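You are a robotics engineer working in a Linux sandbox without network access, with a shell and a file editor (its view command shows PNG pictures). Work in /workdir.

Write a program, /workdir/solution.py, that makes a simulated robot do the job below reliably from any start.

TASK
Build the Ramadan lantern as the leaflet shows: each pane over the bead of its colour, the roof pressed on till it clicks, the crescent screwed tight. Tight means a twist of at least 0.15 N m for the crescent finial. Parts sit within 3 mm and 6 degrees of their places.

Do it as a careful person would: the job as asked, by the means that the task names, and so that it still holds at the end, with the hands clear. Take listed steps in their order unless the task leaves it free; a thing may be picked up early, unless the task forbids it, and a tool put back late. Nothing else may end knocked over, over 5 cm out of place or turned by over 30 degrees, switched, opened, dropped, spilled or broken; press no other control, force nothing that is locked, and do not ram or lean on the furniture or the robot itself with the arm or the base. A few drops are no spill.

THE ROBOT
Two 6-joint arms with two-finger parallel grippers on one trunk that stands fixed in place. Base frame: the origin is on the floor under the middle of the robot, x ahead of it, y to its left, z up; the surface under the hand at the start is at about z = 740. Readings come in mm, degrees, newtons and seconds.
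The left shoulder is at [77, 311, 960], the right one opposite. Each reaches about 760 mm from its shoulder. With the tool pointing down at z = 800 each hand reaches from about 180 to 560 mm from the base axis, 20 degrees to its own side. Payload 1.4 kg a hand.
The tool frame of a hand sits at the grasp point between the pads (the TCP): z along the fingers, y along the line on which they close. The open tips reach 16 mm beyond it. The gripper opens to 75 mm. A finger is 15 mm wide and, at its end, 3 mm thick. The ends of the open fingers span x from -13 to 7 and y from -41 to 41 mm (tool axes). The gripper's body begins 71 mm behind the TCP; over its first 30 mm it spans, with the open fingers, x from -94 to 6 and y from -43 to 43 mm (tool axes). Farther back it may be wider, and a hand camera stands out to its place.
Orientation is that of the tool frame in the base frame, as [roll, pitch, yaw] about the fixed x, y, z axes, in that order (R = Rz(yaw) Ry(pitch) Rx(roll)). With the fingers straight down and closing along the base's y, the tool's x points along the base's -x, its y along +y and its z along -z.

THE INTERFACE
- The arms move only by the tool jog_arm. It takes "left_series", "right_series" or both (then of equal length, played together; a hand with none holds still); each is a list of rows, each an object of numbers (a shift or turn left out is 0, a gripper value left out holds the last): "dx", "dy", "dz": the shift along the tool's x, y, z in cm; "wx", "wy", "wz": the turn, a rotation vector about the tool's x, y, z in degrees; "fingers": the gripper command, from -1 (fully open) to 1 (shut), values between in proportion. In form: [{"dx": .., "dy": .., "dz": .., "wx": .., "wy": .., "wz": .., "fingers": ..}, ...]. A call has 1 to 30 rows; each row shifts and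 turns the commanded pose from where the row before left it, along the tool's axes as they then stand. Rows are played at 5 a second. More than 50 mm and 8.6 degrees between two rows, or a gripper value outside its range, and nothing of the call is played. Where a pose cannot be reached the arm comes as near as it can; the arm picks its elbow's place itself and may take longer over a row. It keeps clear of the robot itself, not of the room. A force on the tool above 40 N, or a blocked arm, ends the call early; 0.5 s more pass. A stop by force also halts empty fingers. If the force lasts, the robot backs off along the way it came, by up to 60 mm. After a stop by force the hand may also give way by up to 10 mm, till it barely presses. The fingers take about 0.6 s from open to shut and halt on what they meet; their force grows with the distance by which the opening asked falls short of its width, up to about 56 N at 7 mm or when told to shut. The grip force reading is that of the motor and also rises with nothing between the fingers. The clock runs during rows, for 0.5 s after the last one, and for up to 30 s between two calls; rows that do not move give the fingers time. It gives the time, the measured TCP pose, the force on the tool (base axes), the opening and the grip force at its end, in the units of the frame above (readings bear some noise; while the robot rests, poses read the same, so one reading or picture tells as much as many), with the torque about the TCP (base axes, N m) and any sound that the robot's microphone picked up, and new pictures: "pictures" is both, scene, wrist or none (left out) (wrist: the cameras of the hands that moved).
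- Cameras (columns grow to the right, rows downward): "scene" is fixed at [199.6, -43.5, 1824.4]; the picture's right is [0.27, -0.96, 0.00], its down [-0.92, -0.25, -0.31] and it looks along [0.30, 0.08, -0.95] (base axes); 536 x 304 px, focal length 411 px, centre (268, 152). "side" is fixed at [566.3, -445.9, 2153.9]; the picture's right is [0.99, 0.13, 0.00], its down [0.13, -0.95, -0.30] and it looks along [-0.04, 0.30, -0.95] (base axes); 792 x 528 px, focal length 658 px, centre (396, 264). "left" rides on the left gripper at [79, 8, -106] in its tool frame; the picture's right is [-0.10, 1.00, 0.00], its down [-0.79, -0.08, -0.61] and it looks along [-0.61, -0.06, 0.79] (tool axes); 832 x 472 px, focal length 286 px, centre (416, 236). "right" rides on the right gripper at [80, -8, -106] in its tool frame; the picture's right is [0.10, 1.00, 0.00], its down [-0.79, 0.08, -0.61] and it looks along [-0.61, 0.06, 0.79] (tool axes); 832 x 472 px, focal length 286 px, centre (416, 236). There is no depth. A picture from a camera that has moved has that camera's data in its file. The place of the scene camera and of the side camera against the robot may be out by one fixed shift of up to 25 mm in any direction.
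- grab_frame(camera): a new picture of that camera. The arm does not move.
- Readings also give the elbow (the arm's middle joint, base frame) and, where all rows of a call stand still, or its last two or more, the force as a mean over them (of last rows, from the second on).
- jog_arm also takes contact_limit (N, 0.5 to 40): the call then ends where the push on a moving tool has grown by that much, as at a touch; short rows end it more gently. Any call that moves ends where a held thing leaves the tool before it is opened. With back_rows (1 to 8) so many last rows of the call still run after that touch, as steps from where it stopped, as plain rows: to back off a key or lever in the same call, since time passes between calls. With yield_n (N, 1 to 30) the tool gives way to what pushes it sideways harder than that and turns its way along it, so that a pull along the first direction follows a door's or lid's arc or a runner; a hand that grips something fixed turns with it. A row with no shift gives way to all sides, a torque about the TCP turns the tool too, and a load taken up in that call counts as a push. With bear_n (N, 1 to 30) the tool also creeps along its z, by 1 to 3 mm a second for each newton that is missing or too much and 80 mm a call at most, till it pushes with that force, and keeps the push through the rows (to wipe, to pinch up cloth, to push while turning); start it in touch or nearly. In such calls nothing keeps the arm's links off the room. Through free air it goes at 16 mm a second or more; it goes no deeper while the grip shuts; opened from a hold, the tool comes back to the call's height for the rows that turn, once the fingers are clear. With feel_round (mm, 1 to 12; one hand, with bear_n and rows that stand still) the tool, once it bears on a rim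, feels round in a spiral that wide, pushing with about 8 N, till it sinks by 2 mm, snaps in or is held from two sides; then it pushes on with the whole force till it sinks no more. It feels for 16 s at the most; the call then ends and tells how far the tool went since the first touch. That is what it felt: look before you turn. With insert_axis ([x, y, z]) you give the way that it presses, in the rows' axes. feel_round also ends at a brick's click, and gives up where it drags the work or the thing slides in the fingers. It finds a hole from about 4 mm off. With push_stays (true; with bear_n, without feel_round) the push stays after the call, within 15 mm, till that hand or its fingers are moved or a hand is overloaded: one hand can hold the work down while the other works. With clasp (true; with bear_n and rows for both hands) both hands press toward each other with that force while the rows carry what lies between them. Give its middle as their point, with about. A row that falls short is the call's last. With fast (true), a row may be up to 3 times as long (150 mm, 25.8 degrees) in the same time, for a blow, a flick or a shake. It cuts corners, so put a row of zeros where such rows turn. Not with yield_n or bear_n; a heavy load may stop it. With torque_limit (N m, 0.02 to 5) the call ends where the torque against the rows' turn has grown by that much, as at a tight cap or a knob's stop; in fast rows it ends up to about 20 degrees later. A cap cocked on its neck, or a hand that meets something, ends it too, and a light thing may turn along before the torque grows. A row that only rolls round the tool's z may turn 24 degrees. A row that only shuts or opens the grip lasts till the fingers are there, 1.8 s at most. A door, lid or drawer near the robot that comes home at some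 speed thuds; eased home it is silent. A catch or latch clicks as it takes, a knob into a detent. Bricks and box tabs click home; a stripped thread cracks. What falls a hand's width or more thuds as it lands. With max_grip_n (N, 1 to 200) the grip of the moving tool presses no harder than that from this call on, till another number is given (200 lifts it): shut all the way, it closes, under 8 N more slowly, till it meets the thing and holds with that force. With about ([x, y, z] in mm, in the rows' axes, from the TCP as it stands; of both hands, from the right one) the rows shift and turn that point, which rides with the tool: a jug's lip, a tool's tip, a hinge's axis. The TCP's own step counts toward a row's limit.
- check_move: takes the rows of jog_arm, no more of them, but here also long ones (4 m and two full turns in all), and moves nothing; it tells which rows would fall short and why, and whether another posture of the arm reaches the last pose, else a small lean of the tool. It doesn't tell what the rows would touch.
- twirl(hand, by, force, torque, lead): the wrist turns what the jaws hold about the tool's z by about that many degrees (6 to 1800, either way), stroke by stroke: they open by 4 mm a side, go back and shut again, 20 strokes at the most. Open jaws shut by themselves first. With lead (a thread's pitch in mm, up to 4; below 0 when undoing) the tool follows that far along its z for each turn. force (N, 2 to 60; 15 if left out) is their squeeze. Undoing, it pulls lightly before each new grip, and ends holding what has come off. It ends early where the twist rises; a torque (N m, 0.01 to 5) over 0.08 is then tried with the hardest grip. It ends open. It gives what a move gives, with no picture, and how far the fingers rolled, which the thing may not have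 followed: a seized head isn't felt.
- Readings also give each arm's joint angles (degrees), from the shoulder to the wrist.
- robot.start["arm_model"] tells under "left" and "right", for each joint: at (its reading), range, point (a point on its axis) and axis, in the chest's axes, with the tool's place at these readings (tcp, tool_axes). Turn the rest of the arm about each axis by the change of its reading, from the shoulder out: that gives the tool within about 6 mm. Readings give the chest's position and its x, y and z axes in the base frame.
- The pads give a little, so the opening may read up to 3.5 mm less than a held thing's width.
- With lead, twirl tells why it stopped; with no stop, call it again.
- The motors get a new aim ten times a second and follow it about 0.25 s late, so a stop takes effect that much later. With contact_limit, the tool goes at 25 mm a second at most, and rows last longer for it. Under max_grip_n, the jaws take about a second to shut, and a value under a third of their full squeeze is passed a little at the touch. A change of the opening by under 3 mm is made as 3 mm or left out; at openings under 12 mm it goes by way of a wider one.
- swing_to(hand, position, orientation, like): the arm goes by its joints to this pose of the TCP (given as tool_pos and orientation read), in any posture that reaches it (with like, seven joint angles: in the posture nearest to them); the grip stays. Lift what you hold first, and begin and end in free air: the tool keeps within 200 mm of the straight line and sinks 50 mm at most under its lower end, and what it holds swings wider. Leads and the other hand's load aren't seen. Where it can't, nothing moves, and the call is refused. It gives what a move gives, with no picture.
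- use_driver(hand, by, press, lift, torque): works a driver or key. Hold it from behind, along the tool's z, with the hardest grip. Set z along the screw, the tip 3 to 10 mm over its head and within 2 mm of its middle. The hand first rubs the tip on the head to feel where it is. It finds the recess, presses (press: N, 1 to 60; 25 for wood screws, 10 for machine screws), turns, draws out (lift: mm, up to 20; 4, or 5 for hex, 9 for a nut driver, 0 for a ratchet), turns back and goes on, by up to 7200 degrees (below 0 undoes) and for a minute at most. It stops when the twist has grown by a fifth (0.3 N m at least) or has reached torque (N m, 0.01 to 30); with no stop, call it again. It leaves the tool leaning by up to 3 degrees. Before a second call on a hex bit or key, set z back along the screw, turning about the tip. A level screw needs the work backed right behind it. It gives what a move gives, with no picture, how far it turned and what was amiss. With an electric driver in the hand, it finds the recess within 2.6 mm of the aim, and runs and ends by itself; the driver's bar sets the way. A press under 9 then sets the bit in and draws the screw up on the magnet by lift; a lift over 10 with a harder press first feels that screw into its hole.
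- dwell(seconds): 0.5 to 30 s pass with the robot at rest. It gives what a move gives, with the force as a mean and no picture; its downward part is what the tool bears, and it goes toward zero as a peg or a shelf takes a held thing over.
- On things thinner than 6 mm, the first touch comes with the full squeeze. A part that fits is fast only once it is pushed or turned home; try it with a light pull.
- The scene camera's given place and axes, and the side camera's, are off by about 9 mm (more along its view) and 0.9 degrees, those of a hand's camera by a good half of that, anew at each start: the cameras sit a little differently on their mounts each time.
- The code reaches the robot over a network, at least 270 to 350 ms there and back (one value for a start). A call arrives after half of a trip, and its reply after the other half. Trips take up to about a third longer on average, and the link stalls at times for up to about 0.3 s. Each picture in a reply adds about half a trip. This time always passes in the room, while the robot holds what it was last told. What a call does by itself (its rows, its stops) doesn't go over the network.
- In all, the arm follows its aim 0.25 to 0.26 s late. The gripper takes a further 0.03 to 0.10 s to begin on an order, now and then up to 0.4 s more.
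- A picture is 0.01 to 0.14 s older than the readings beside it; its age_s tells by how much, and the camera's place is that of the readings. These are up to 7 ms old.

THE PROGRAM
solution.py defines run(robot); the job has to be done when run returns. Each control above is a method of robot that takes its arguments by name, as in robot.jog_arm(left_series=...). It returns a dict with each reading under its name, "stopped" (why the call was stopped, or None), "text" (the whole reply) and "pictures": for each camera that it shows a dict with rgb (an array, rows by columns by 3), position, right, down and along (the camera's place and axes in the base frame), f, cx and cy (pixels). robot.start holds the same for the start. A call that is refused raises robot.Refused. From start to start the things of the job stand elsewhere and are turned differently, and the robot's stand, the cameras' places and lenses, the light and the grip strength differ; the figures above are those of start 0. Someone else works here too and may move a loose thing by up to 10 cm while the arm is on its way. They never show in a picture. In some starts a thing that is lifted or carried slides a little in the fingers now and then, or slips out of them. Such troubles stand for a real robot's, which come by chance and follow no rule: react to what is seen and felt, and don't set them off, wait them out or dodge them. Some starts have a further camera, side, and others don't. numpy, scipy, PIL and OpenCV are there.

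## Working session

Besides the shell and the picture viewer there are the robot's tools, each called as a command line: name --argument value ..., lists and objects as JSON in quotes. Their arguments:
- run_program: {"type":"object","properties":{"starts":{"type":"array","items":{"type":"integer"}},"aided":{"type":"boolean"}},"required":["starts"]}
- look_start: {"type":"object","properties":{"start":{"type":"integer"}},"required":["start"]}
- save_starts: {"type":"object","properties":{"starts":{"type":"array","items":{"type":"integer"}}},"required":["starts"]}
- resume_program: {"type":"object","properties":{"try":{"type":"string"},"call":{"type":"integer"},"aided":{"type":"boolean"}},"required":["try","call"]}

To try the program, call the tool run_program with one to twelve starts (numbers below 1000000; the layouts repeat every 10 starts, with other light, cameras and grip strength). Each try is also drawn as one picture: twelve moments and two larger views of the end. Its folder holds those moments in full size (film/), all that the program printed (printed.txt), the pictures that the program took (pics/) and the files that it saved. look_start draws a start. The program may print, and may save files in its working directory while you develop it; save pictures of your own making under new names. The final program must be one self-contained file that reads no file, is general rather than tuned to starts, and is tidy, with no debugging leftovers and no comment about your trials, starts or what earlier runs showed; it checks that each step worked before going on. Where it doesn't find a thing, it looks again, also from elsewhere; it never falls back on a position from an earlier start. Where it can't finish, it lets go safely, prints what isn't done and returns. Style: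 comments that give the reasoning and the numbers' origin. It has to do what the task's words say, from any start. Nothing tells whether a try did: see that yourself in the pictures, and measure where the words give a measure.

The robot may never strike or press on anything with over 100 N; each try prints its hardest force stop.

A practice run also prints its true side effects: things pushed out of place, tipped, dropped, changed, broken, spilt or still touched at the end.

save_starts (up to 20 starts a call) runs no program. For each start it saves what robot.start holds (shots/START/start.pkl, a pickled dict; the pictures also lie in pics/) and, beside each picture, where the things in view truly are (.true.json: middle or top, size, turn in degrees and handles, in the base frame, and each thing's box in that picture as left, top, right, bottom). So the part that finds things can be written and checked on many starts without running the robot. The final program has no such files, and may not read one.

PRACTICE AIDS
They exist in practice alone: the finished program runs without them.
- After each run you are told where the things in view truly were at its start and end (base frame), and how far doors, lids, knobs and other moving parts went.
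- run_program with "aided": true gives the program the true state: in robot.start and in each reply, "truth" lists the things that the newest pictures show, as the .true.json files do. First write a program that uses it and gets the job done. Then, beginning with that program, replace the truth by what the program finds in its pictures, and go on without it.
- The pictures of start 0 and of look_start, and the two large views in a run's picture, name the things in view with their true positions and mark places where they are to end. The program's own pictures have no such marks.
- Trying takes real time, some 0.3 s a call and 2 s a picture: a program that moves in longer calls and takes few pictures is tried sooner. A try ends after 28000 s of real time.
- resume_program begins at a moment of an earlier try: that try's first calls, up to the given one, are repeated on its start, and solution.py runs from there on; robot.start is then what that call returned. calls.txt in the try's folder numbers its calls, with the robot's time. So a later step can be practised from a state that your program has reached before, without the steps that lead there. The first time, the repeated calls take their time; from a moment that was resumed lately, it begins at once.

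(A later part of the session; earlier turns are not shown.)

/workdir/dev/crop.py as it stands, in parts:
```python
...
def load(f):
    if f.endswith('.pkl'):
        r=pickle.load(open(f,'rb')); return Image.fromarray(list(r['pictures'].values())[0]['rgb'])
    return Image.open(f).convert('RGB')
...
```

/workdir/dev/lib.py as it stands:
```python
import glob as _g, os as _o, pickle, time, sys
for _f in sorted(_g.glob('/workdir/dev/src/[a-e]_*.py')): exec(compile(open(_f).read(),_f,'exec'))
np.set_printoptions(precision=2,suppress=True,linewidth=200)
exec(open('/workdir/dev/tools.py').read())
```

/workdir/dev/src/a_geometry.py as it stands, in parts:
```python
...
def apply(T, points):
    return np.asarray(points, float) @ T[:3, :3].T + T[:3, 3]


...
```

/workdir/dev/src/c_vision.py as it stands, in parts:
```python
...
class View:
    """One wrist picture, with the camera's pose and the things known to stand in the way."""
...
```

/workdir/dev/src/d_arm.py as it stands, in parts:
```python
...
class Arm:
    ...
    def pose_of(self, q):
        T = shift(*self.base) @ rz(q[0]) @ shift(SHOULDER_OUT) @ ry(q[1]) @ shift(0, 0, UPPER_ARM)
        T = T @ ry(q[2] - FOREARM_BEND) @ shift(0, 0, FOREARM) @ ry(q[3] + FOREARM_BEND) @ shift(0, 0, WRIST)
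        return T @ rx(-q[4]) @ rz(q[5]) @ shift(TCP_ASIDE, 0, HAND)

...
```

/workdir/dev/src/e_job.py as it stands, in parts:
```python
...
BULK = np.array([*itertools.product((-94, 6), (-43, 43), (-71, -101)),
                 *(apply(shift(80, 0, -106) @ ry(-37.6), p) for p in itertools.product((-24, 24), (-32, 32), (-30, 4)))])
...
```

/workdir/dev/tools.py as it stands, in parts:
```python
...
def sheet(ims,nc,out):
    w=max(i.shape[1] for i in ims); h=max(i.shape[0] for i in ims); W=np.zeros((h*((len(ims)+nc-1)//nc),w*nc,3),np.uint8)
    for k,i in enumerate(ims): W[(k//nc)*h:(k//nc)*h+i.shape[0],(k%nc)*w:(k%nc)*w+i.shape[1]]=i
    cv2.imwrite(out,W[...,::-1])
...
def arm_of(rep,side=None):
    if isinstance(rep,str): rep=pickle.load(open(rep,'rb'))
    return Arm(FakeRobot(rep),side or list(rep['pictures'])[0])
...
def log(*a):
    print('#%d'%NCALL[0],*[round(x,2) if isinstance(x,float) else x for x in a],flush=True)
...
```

View /workdir/pics/m.png

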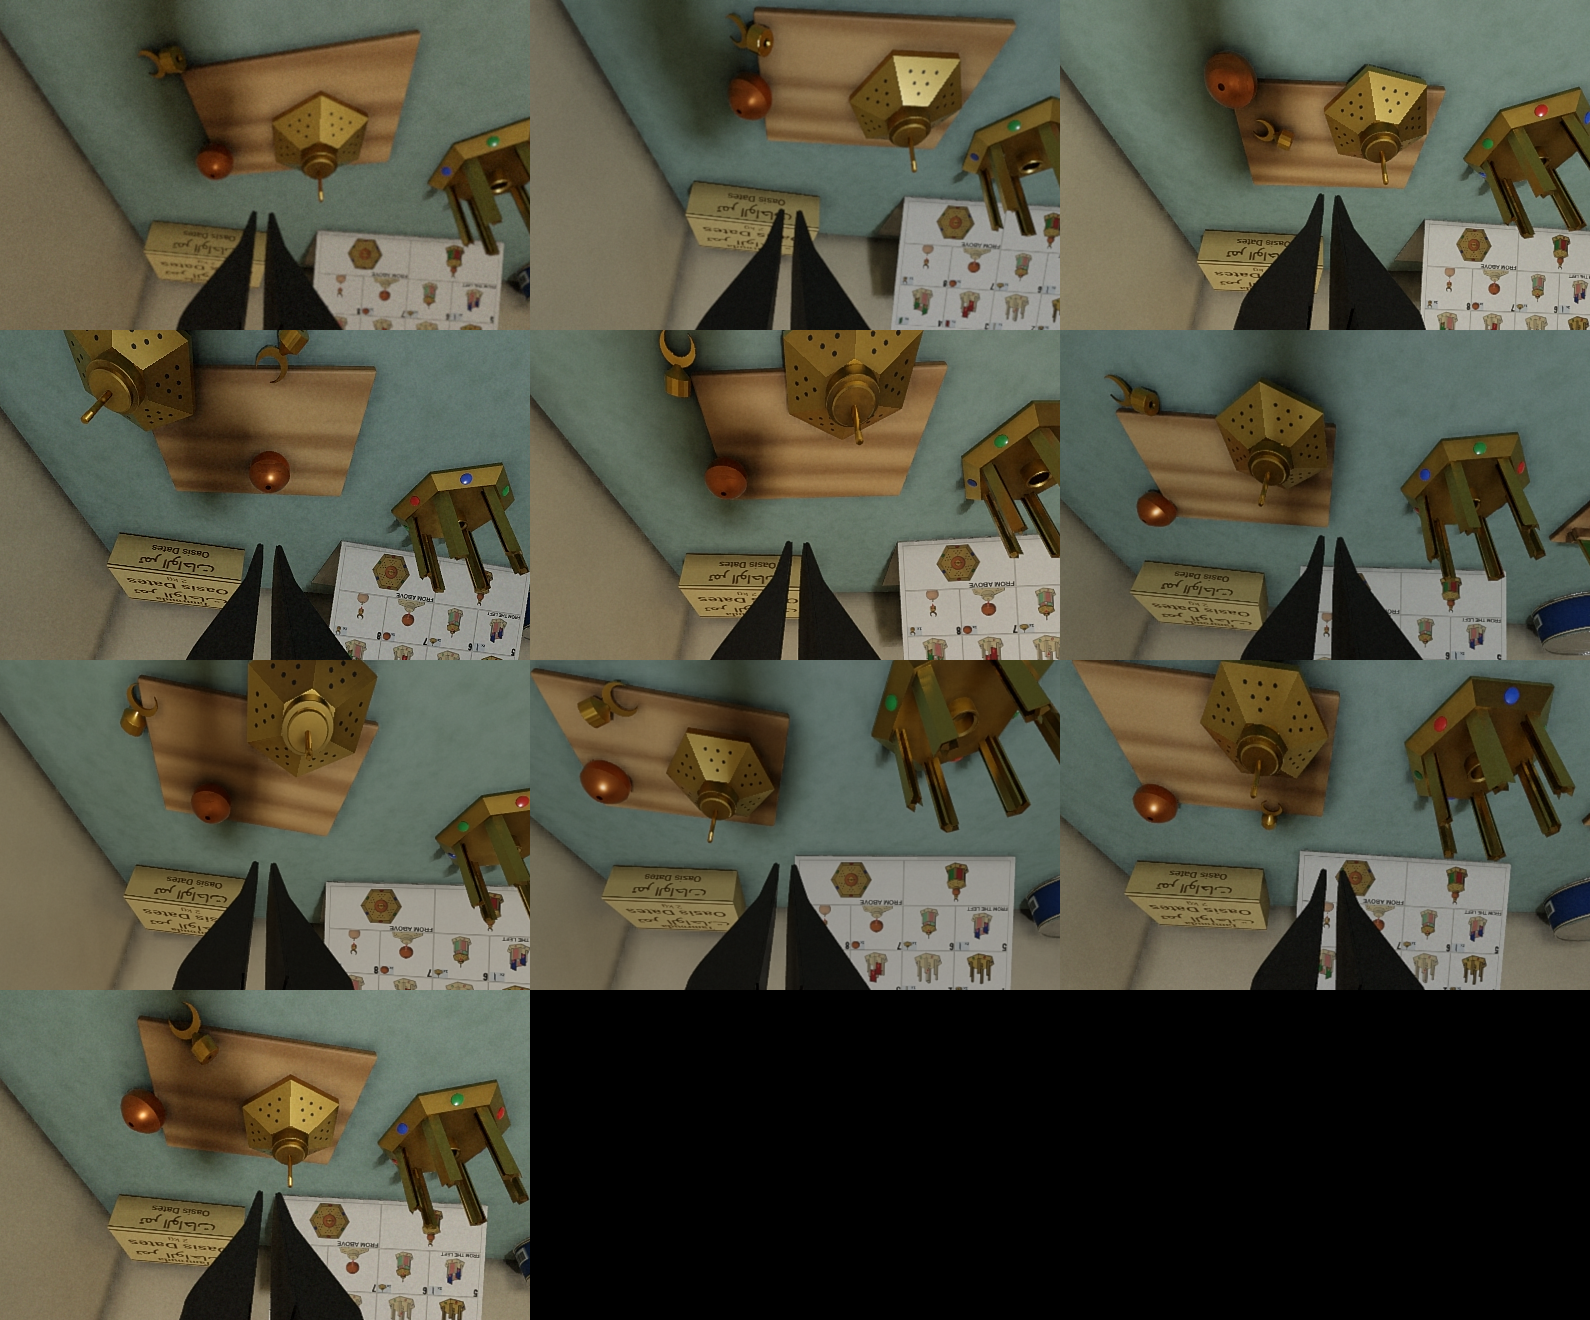

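View /workdir/pics/m2.png

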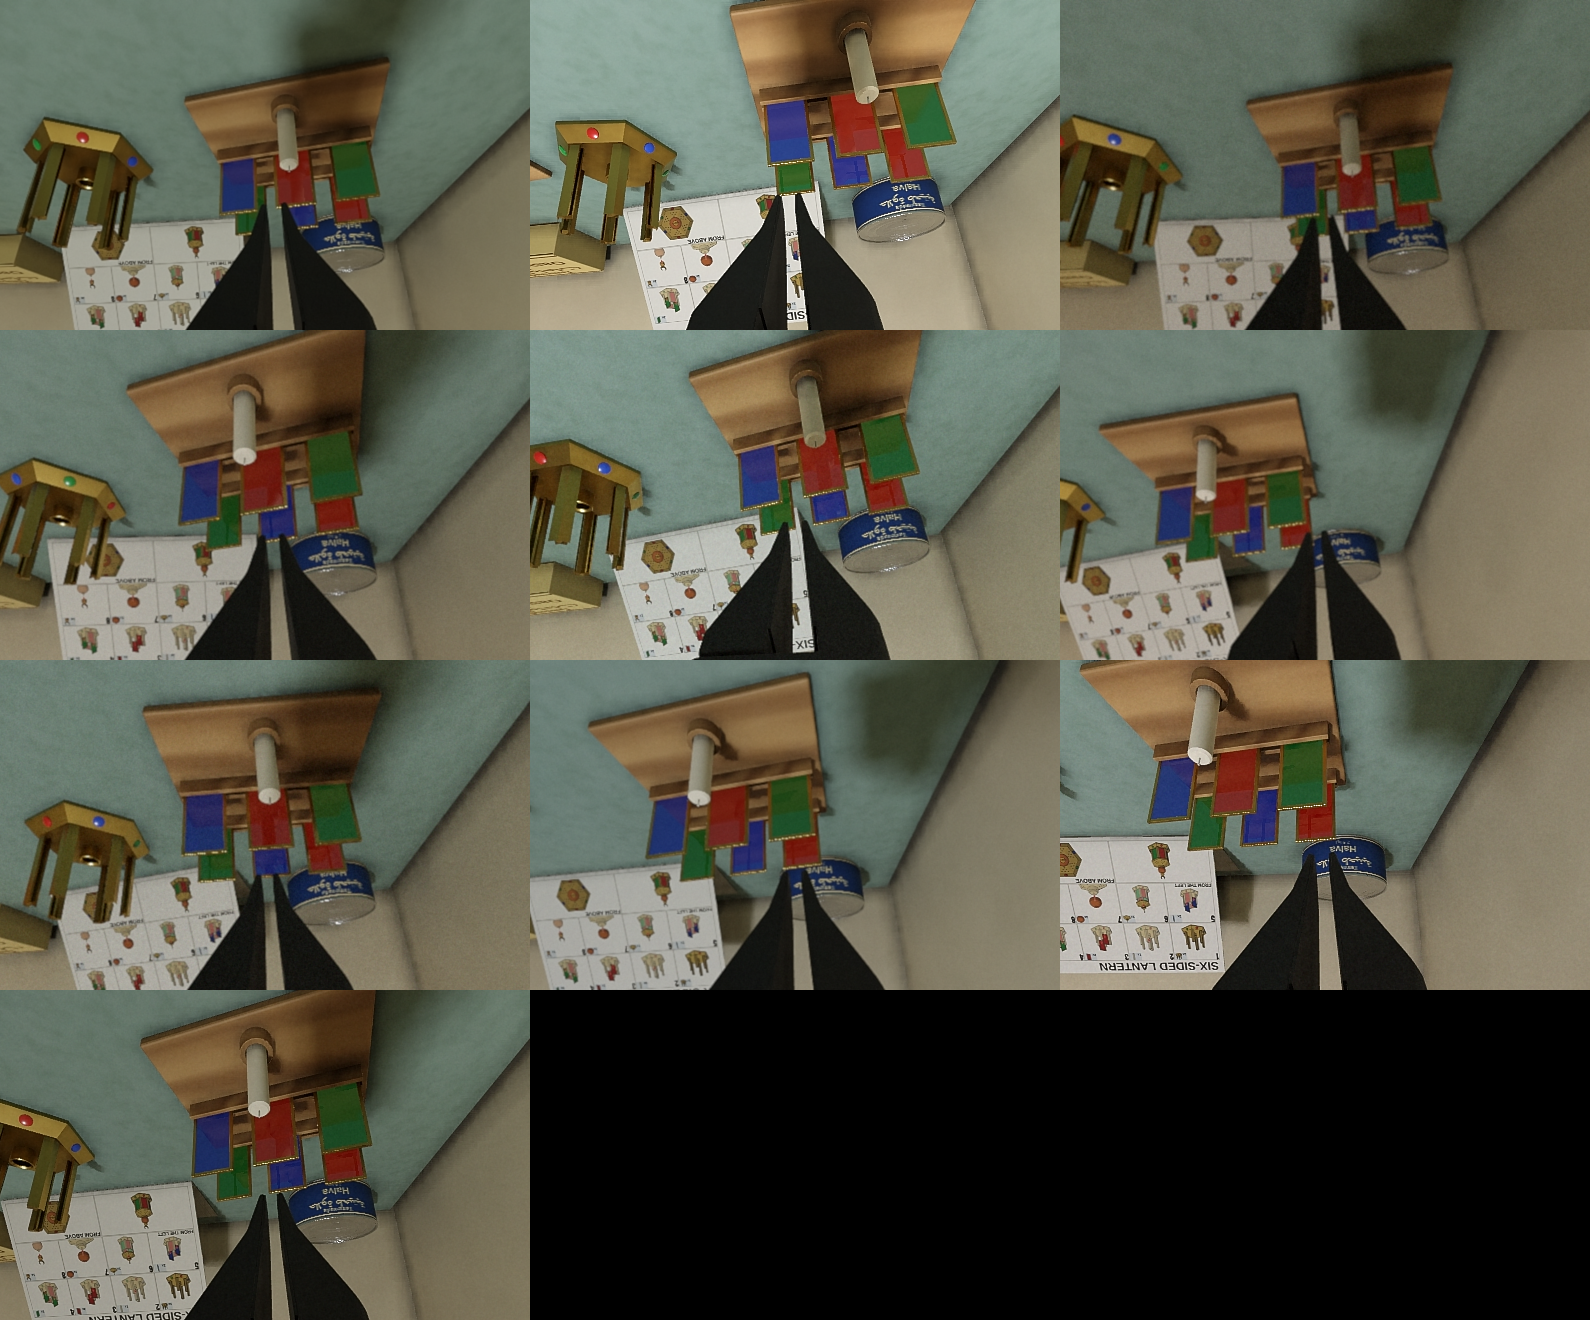

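```bash
cd /workdir/dev && cat > a2.py <<'E'
from lib import *
tr,data=pickle.load(open('../runs/021_start110/data.pkl','rb')); a=arm_of(data[0][2],'right')
rows=[]
for s in (110,111):
    for q,t in pickle.load(open('../runs/021_start%d/checks.pkl'%s,'rb')):
        T=a.pose_of(q); k=0 if 'every' in t else 1 if 'body' in t else 2
        P=np.r_[apply(T,BULK),[T[:3,3]]]-a.base
        r=np.hypot(P[:,0],P[:,1]); 
        rows.append((k,r.min(),r[:8].min(),r[8:16].min(),r[16],T[2,3],P[:,0].min(),*q))
        if k==2: print(q,t[40:100])
rows=np.array(rows)
o=np.argsort(rows[:,1])
for r in rows[o]:
    if r[0]==1 or (r[1]<75 and r[0]==0): print(r.round(0).astype(int))
E
python a2.py | head -120
```

```text
[  69.41   36.35  103.34  -44.63   54.62 -103.27] 1: joint 4 at its end (1 is at the shoulder); short by 534.0
[-51.68  42.43  93.03  79.9   62.72  69.12] 1: joint 4 at its end (1 is at the shoulder); short by 87.0 
[-23.26 -28.38 142.55  82.48  61.5  109.65] 1: joint 4 at its end (1 is at the shoulder); short by 110.0
[-32.61  29.01 139.44  83.78  28.64 -65.68] 1: joint 4 at its end (1 is at the shoulder); short by 90.0 
[  30.13  -45.51  126.65   83.65   68.23 -113.33] 1: joint 4 at its end (1 is at the shoulder); short by 175.0
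[  67.95   22.93  135.71  -60.47   53.86 -110.58] 1: joint 4 at its end (1 is at the shoulder); short by 438.0
[-24.56  21.97 116.25 -57.93 -62.19 112.34] 1: joint 4 at its end (1 is at the shoulder); short by 287.0
[   1    2    2  157  103  766    0   17   33  162   29  -22 -106]
[   0    3   84    3  145 1022  -62   33  -39  125   76   26   11]
[  1   7  41   7 126 892 -44  74  17 157  72 -62  96]
[  1  11 105  11 154 831   6  44 -32 163  28   0 -15]
[  1  12 114  12 173 984  11 -54 -10 138  75  61 -14]
[   1   13   78   13  158 1031  -11  -54  -38  138   83   67  -26]
[  1  14  66  14 103 820 -51 -43  10 160  40  46 -44]
[  1  15  66  15  70 892 -58 -36 -25 146  68   2 -21]
[  1  15  50  15 129 779 -26 -11  35 160  26  61 -86]
[  1  18  18 125 130 818 -14  73  37 168  30 -33 -85]
[   0   19  105   19  165 1056    8   19  -35  113   76   -7  -16]
[  1  19  85  19 164 904  18 -41  30 147  61  66 -15]
[   0   22  102   22  184 1084    1   56  -43  118   67  -39   14]
[  1  22  64  22  83 780 -41 -19  21 159  29  36 -43]
[  1  24  52  24  99 845 -39 -16 -11 159  53  43 -57]
[  1  25 115  25 150 909 -29 -40 -37 147  52 -19   4]
[   1   26   26   44   80  838  -60  -46   39  150   66   42 -113]
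[  1  26 120  26 161 925  23 -11  21 139  77 -64  48]
[  0  26 137  26 182 941 -36 -54 -29 137  54 -22  -5]
[  1  27  27 108 148 917  21  10 -20 161  69 -43 -70]
[  0  28  96  28 177 957  16  36 -28 147  57 -52 -17]
[   0   28   80   28  180 1077   28    1  -43  125   75  -66   48]
[  1  28  28 142 139 879   1  74 -33 160  62 -27 -99]
[  1  29 124  29 174 783   5 -50   6 165  -1  43 -14]
[  1  30 113  30 189 926  -1  15 -39 153  39  48 -16]
[  0  30  83  30 137 919 -37  24 -36 144  60  15  25]
[  1  31  64  31 110 834   3  60 -35 162  43  11 -34]
[  1  32  74  32  97 883 -17 -22  42 142  78  48 -81]
[  1  33  53  33 101 934 -42  28 -35 142  77 -34  52]
[  1  33  35  33 137 925 -95 -29 -14 166  77  65 -63]
[  0  38  38  73  88 957 -63 -18 -42 138  85  -8 -56]
[   1   40   40  190  135  854   35   47    0  153   62  -26 -111]
[  1  42  53  42 106 874  32 -51   6 153  58  32  18]
[  0  43 128  43 188 990  43 -11 -14 128  77 -60  50]
[  1  43 113  43 186 897  31  18 -29 151  41 -43  38]
[  0  47 134  47 126 929  37 -17  -3 127  76 -11  -7]
[  0  49 137  49 204 962  28  50 -24 135  55 -46  32]
[  0  52 104  52 190 869 -13 -18   6 157  26 -59 -25]
[  1  52  52  57 109 857 -13  -8 -33 159  52  13  42]
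[  0  53  57  53 106 921  44 -46 -33 144  71  13  38]
[   0   53  139   53  216 1011   51   31  -38  133   49  -40    8]
[  1  55 165  55 201 841  44  10   9 144  32  46  -5]
[  1  55  82 125  55 895  55 -33  17 138  80  -2  59]
[  0  56 158  56 172 959  40 -49  -8 121  75 -27  25]
[  1  56  56  62  90 837  51 -30  28 148  52  24  24]
[   0   57  138   57  222 1122   51  -59  -31  116   64   58   25]
[  0  58  93  58 159 974   4  31 -32 132  71 -37  52]
[   0   58  170   58  201 1029   52   -4  -11  112   81  -43   17]
[   0   59  152   59  222 1085   59    9  -23  105   73  -39   20]
[   0   61   82   61  180 1029  -22    1  -43  135   68  -42  -44]
[  0  62 107  62 190 944  50  17 -46 145  46   1 -36]
[  0  62  84  62 162 887  62  55  -8 155  47 -44 -36]
[  1  63  63 121  71 879 -87  73  -6 146  80 -28 111]
[   0   63   86   63  189 1115   45  -11  -47  115   65   42  -45]
[  1  64  76  64 117 801 -34  57  25 148  51 -47  98]
[   0   71  173   71  221 1045   64  -30  -12  107   79   44  -25]
[  1  72 129  72 206 787  13  17  35 152   2  58  25]
[  0  73  86  73 129 891  52  -1 -14 144  68  41 -77]
[  1  74  74 183 189 852  51  11  45 144  54  56  64]
[   0   74  153   74  238 1148   66   32  -39  109   53  -26  -12]
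[   0   74  122   74  155 1000    8  -30  -18  115   84   21  -44]
[  0  75  75 164 101 914  42  -7   6 141  84 -15 -81]
[  0  75  75 100 148 894  58 -24 -49 154  54 -10  71]
[   0   75  154   75  242 1048   37   -5  -39  150   14   67   51]
[   0   75  155   75  238 1119   26   66  -32  109   59  -39    2]
[  1  78 121 124  78 863  30  33  41 127  82 -24  71]
[  1  85 133  85 114 798  83 -11  43 128  56 -24  12]
[  1  93 129  93 195 775  66  -9  -2 162   1   2  43]
[  1  99  99 121 160 770  61   3   2 167   6 -15 -69]
[  1 103 103 115 192 906  11  66 -31 156  48 -62  92]
[  1 104 159 104 264 985  46  44 -42 157   3  51 -10]
[  1 106 106 112 173 798  67   4  20 157  18 -39 -56]
[  1 118 118 165 216 897  96  -5  39 142  59 -70 -43]
[   1  128  128  212  253  870   21   40  -12  164    7   66 -113]
[  1 142 194 142 302 994  11  49 -29 166 -42  47  22]
[  1 148 148 210 255 837  -3 -55  -9 162   5 -50 103]
[  1 149 149 206 179 838  44 -33  47 124  69 -35 -48]
[  1 234 291 234 395 858  30  55  22 158 -73  10  41]
[  1 236 306 236 403 821 -16  60  36 149 -72  31  50]
[  1 240 240 262 305 822 -29  63   7 138  20  -4  89]
[  1 256 256 363 329 855  -9  67  26 107  61  16 113]
[  1 273 333 273 438 789  51  76  43 143 -77 -24   0]
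[  1 282 282 335 403 794  16  72  26 147 -37  25 -96]
[  1 293 293 366 432 849  30  68  35 151 -76  36 -96]
```

```bash
cd /workdir/dev && cat > a3.py <<'E'
from lib import *
tr,data=pickle.load(open('../runs/021_start110/data.pkl','rb')); a=arm_of(data[0][2],'right')
rows=[]
for s in (110,111):
    for q,t in pickle.load(open('../runs/021_start%d/checks.pkl'%s,'rb')):
        T=a.pose_of(q); k=0 if 'every' in t else 1 if 'body' in t else 2
        P=np.r_[apply(T,BULK),[T[:3,3]]]
        rows.append((k,(P[:,0]+np.maximum(0,P[:,2]-900)*.7).min(),q[2]))
rows=np.array(rows); print(np.sort(rows[rows[:,0]==1,1])[::-1][:20]); print(rows[(rows[:,0]==1)&(rows[:,1]>150)])
# chroma histograms of the survey pictures
H=[]
for s in range(110,120):
    tr,data=pickle.load(open('../runs/021_start%d/data.pkl'%s,'rb'))
    for i in (1,5):
        side,m,rep=data[i]; v=View(rep['pictures'][side],np.eye(4))
        rgb=cv2.GaussianBlur(v.rgb.astype(np.float32),(0,0),1.2)[:300,150:680].reshape(-1,3); r,g,b=np.log(rgb+4).T; ok=rgb.max(1)>35
        x=np.clip(((r-g)*80+130).astype(int),0,319)[ok]; y=np.clip((200-((r+g)/2-b)*80).astype(int),0,319)[ok]
        im=np.zeros((320,320,3)); n=np.zeros((320,320)); np.add.at(im,(y,x),rgb[ok]); np.add.at(n,(y,x),1)
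        im=im/(im.max(2,keepdims=True)+1e-6)*255*np.clip(np.log(n+1)/3,0,1)[...,None]; im=im.astype(np.uint8)
        for k in range(-3,6): im[:,np.clip(130+40*k,0,319)]|=50; im[np.clip(200-40*k,0,319)]|=50
        im[200]|=110; im[:,130]|=110
        H.append(im)
sheet(H[::2]+H[1::2],5,'../pics/m.png')
E
python a3.py
```

```text
[160.77 157.04 146.4  143.34 140.3  126.13 123.9  123.01 121.71 117.37 116.27 115.14 114.26 112.66 111.49 111.42 110.58 105.04 101.95  99.99]
[[  1.   157.04 141.61]
 [  1.   160.77 137.66]]
```

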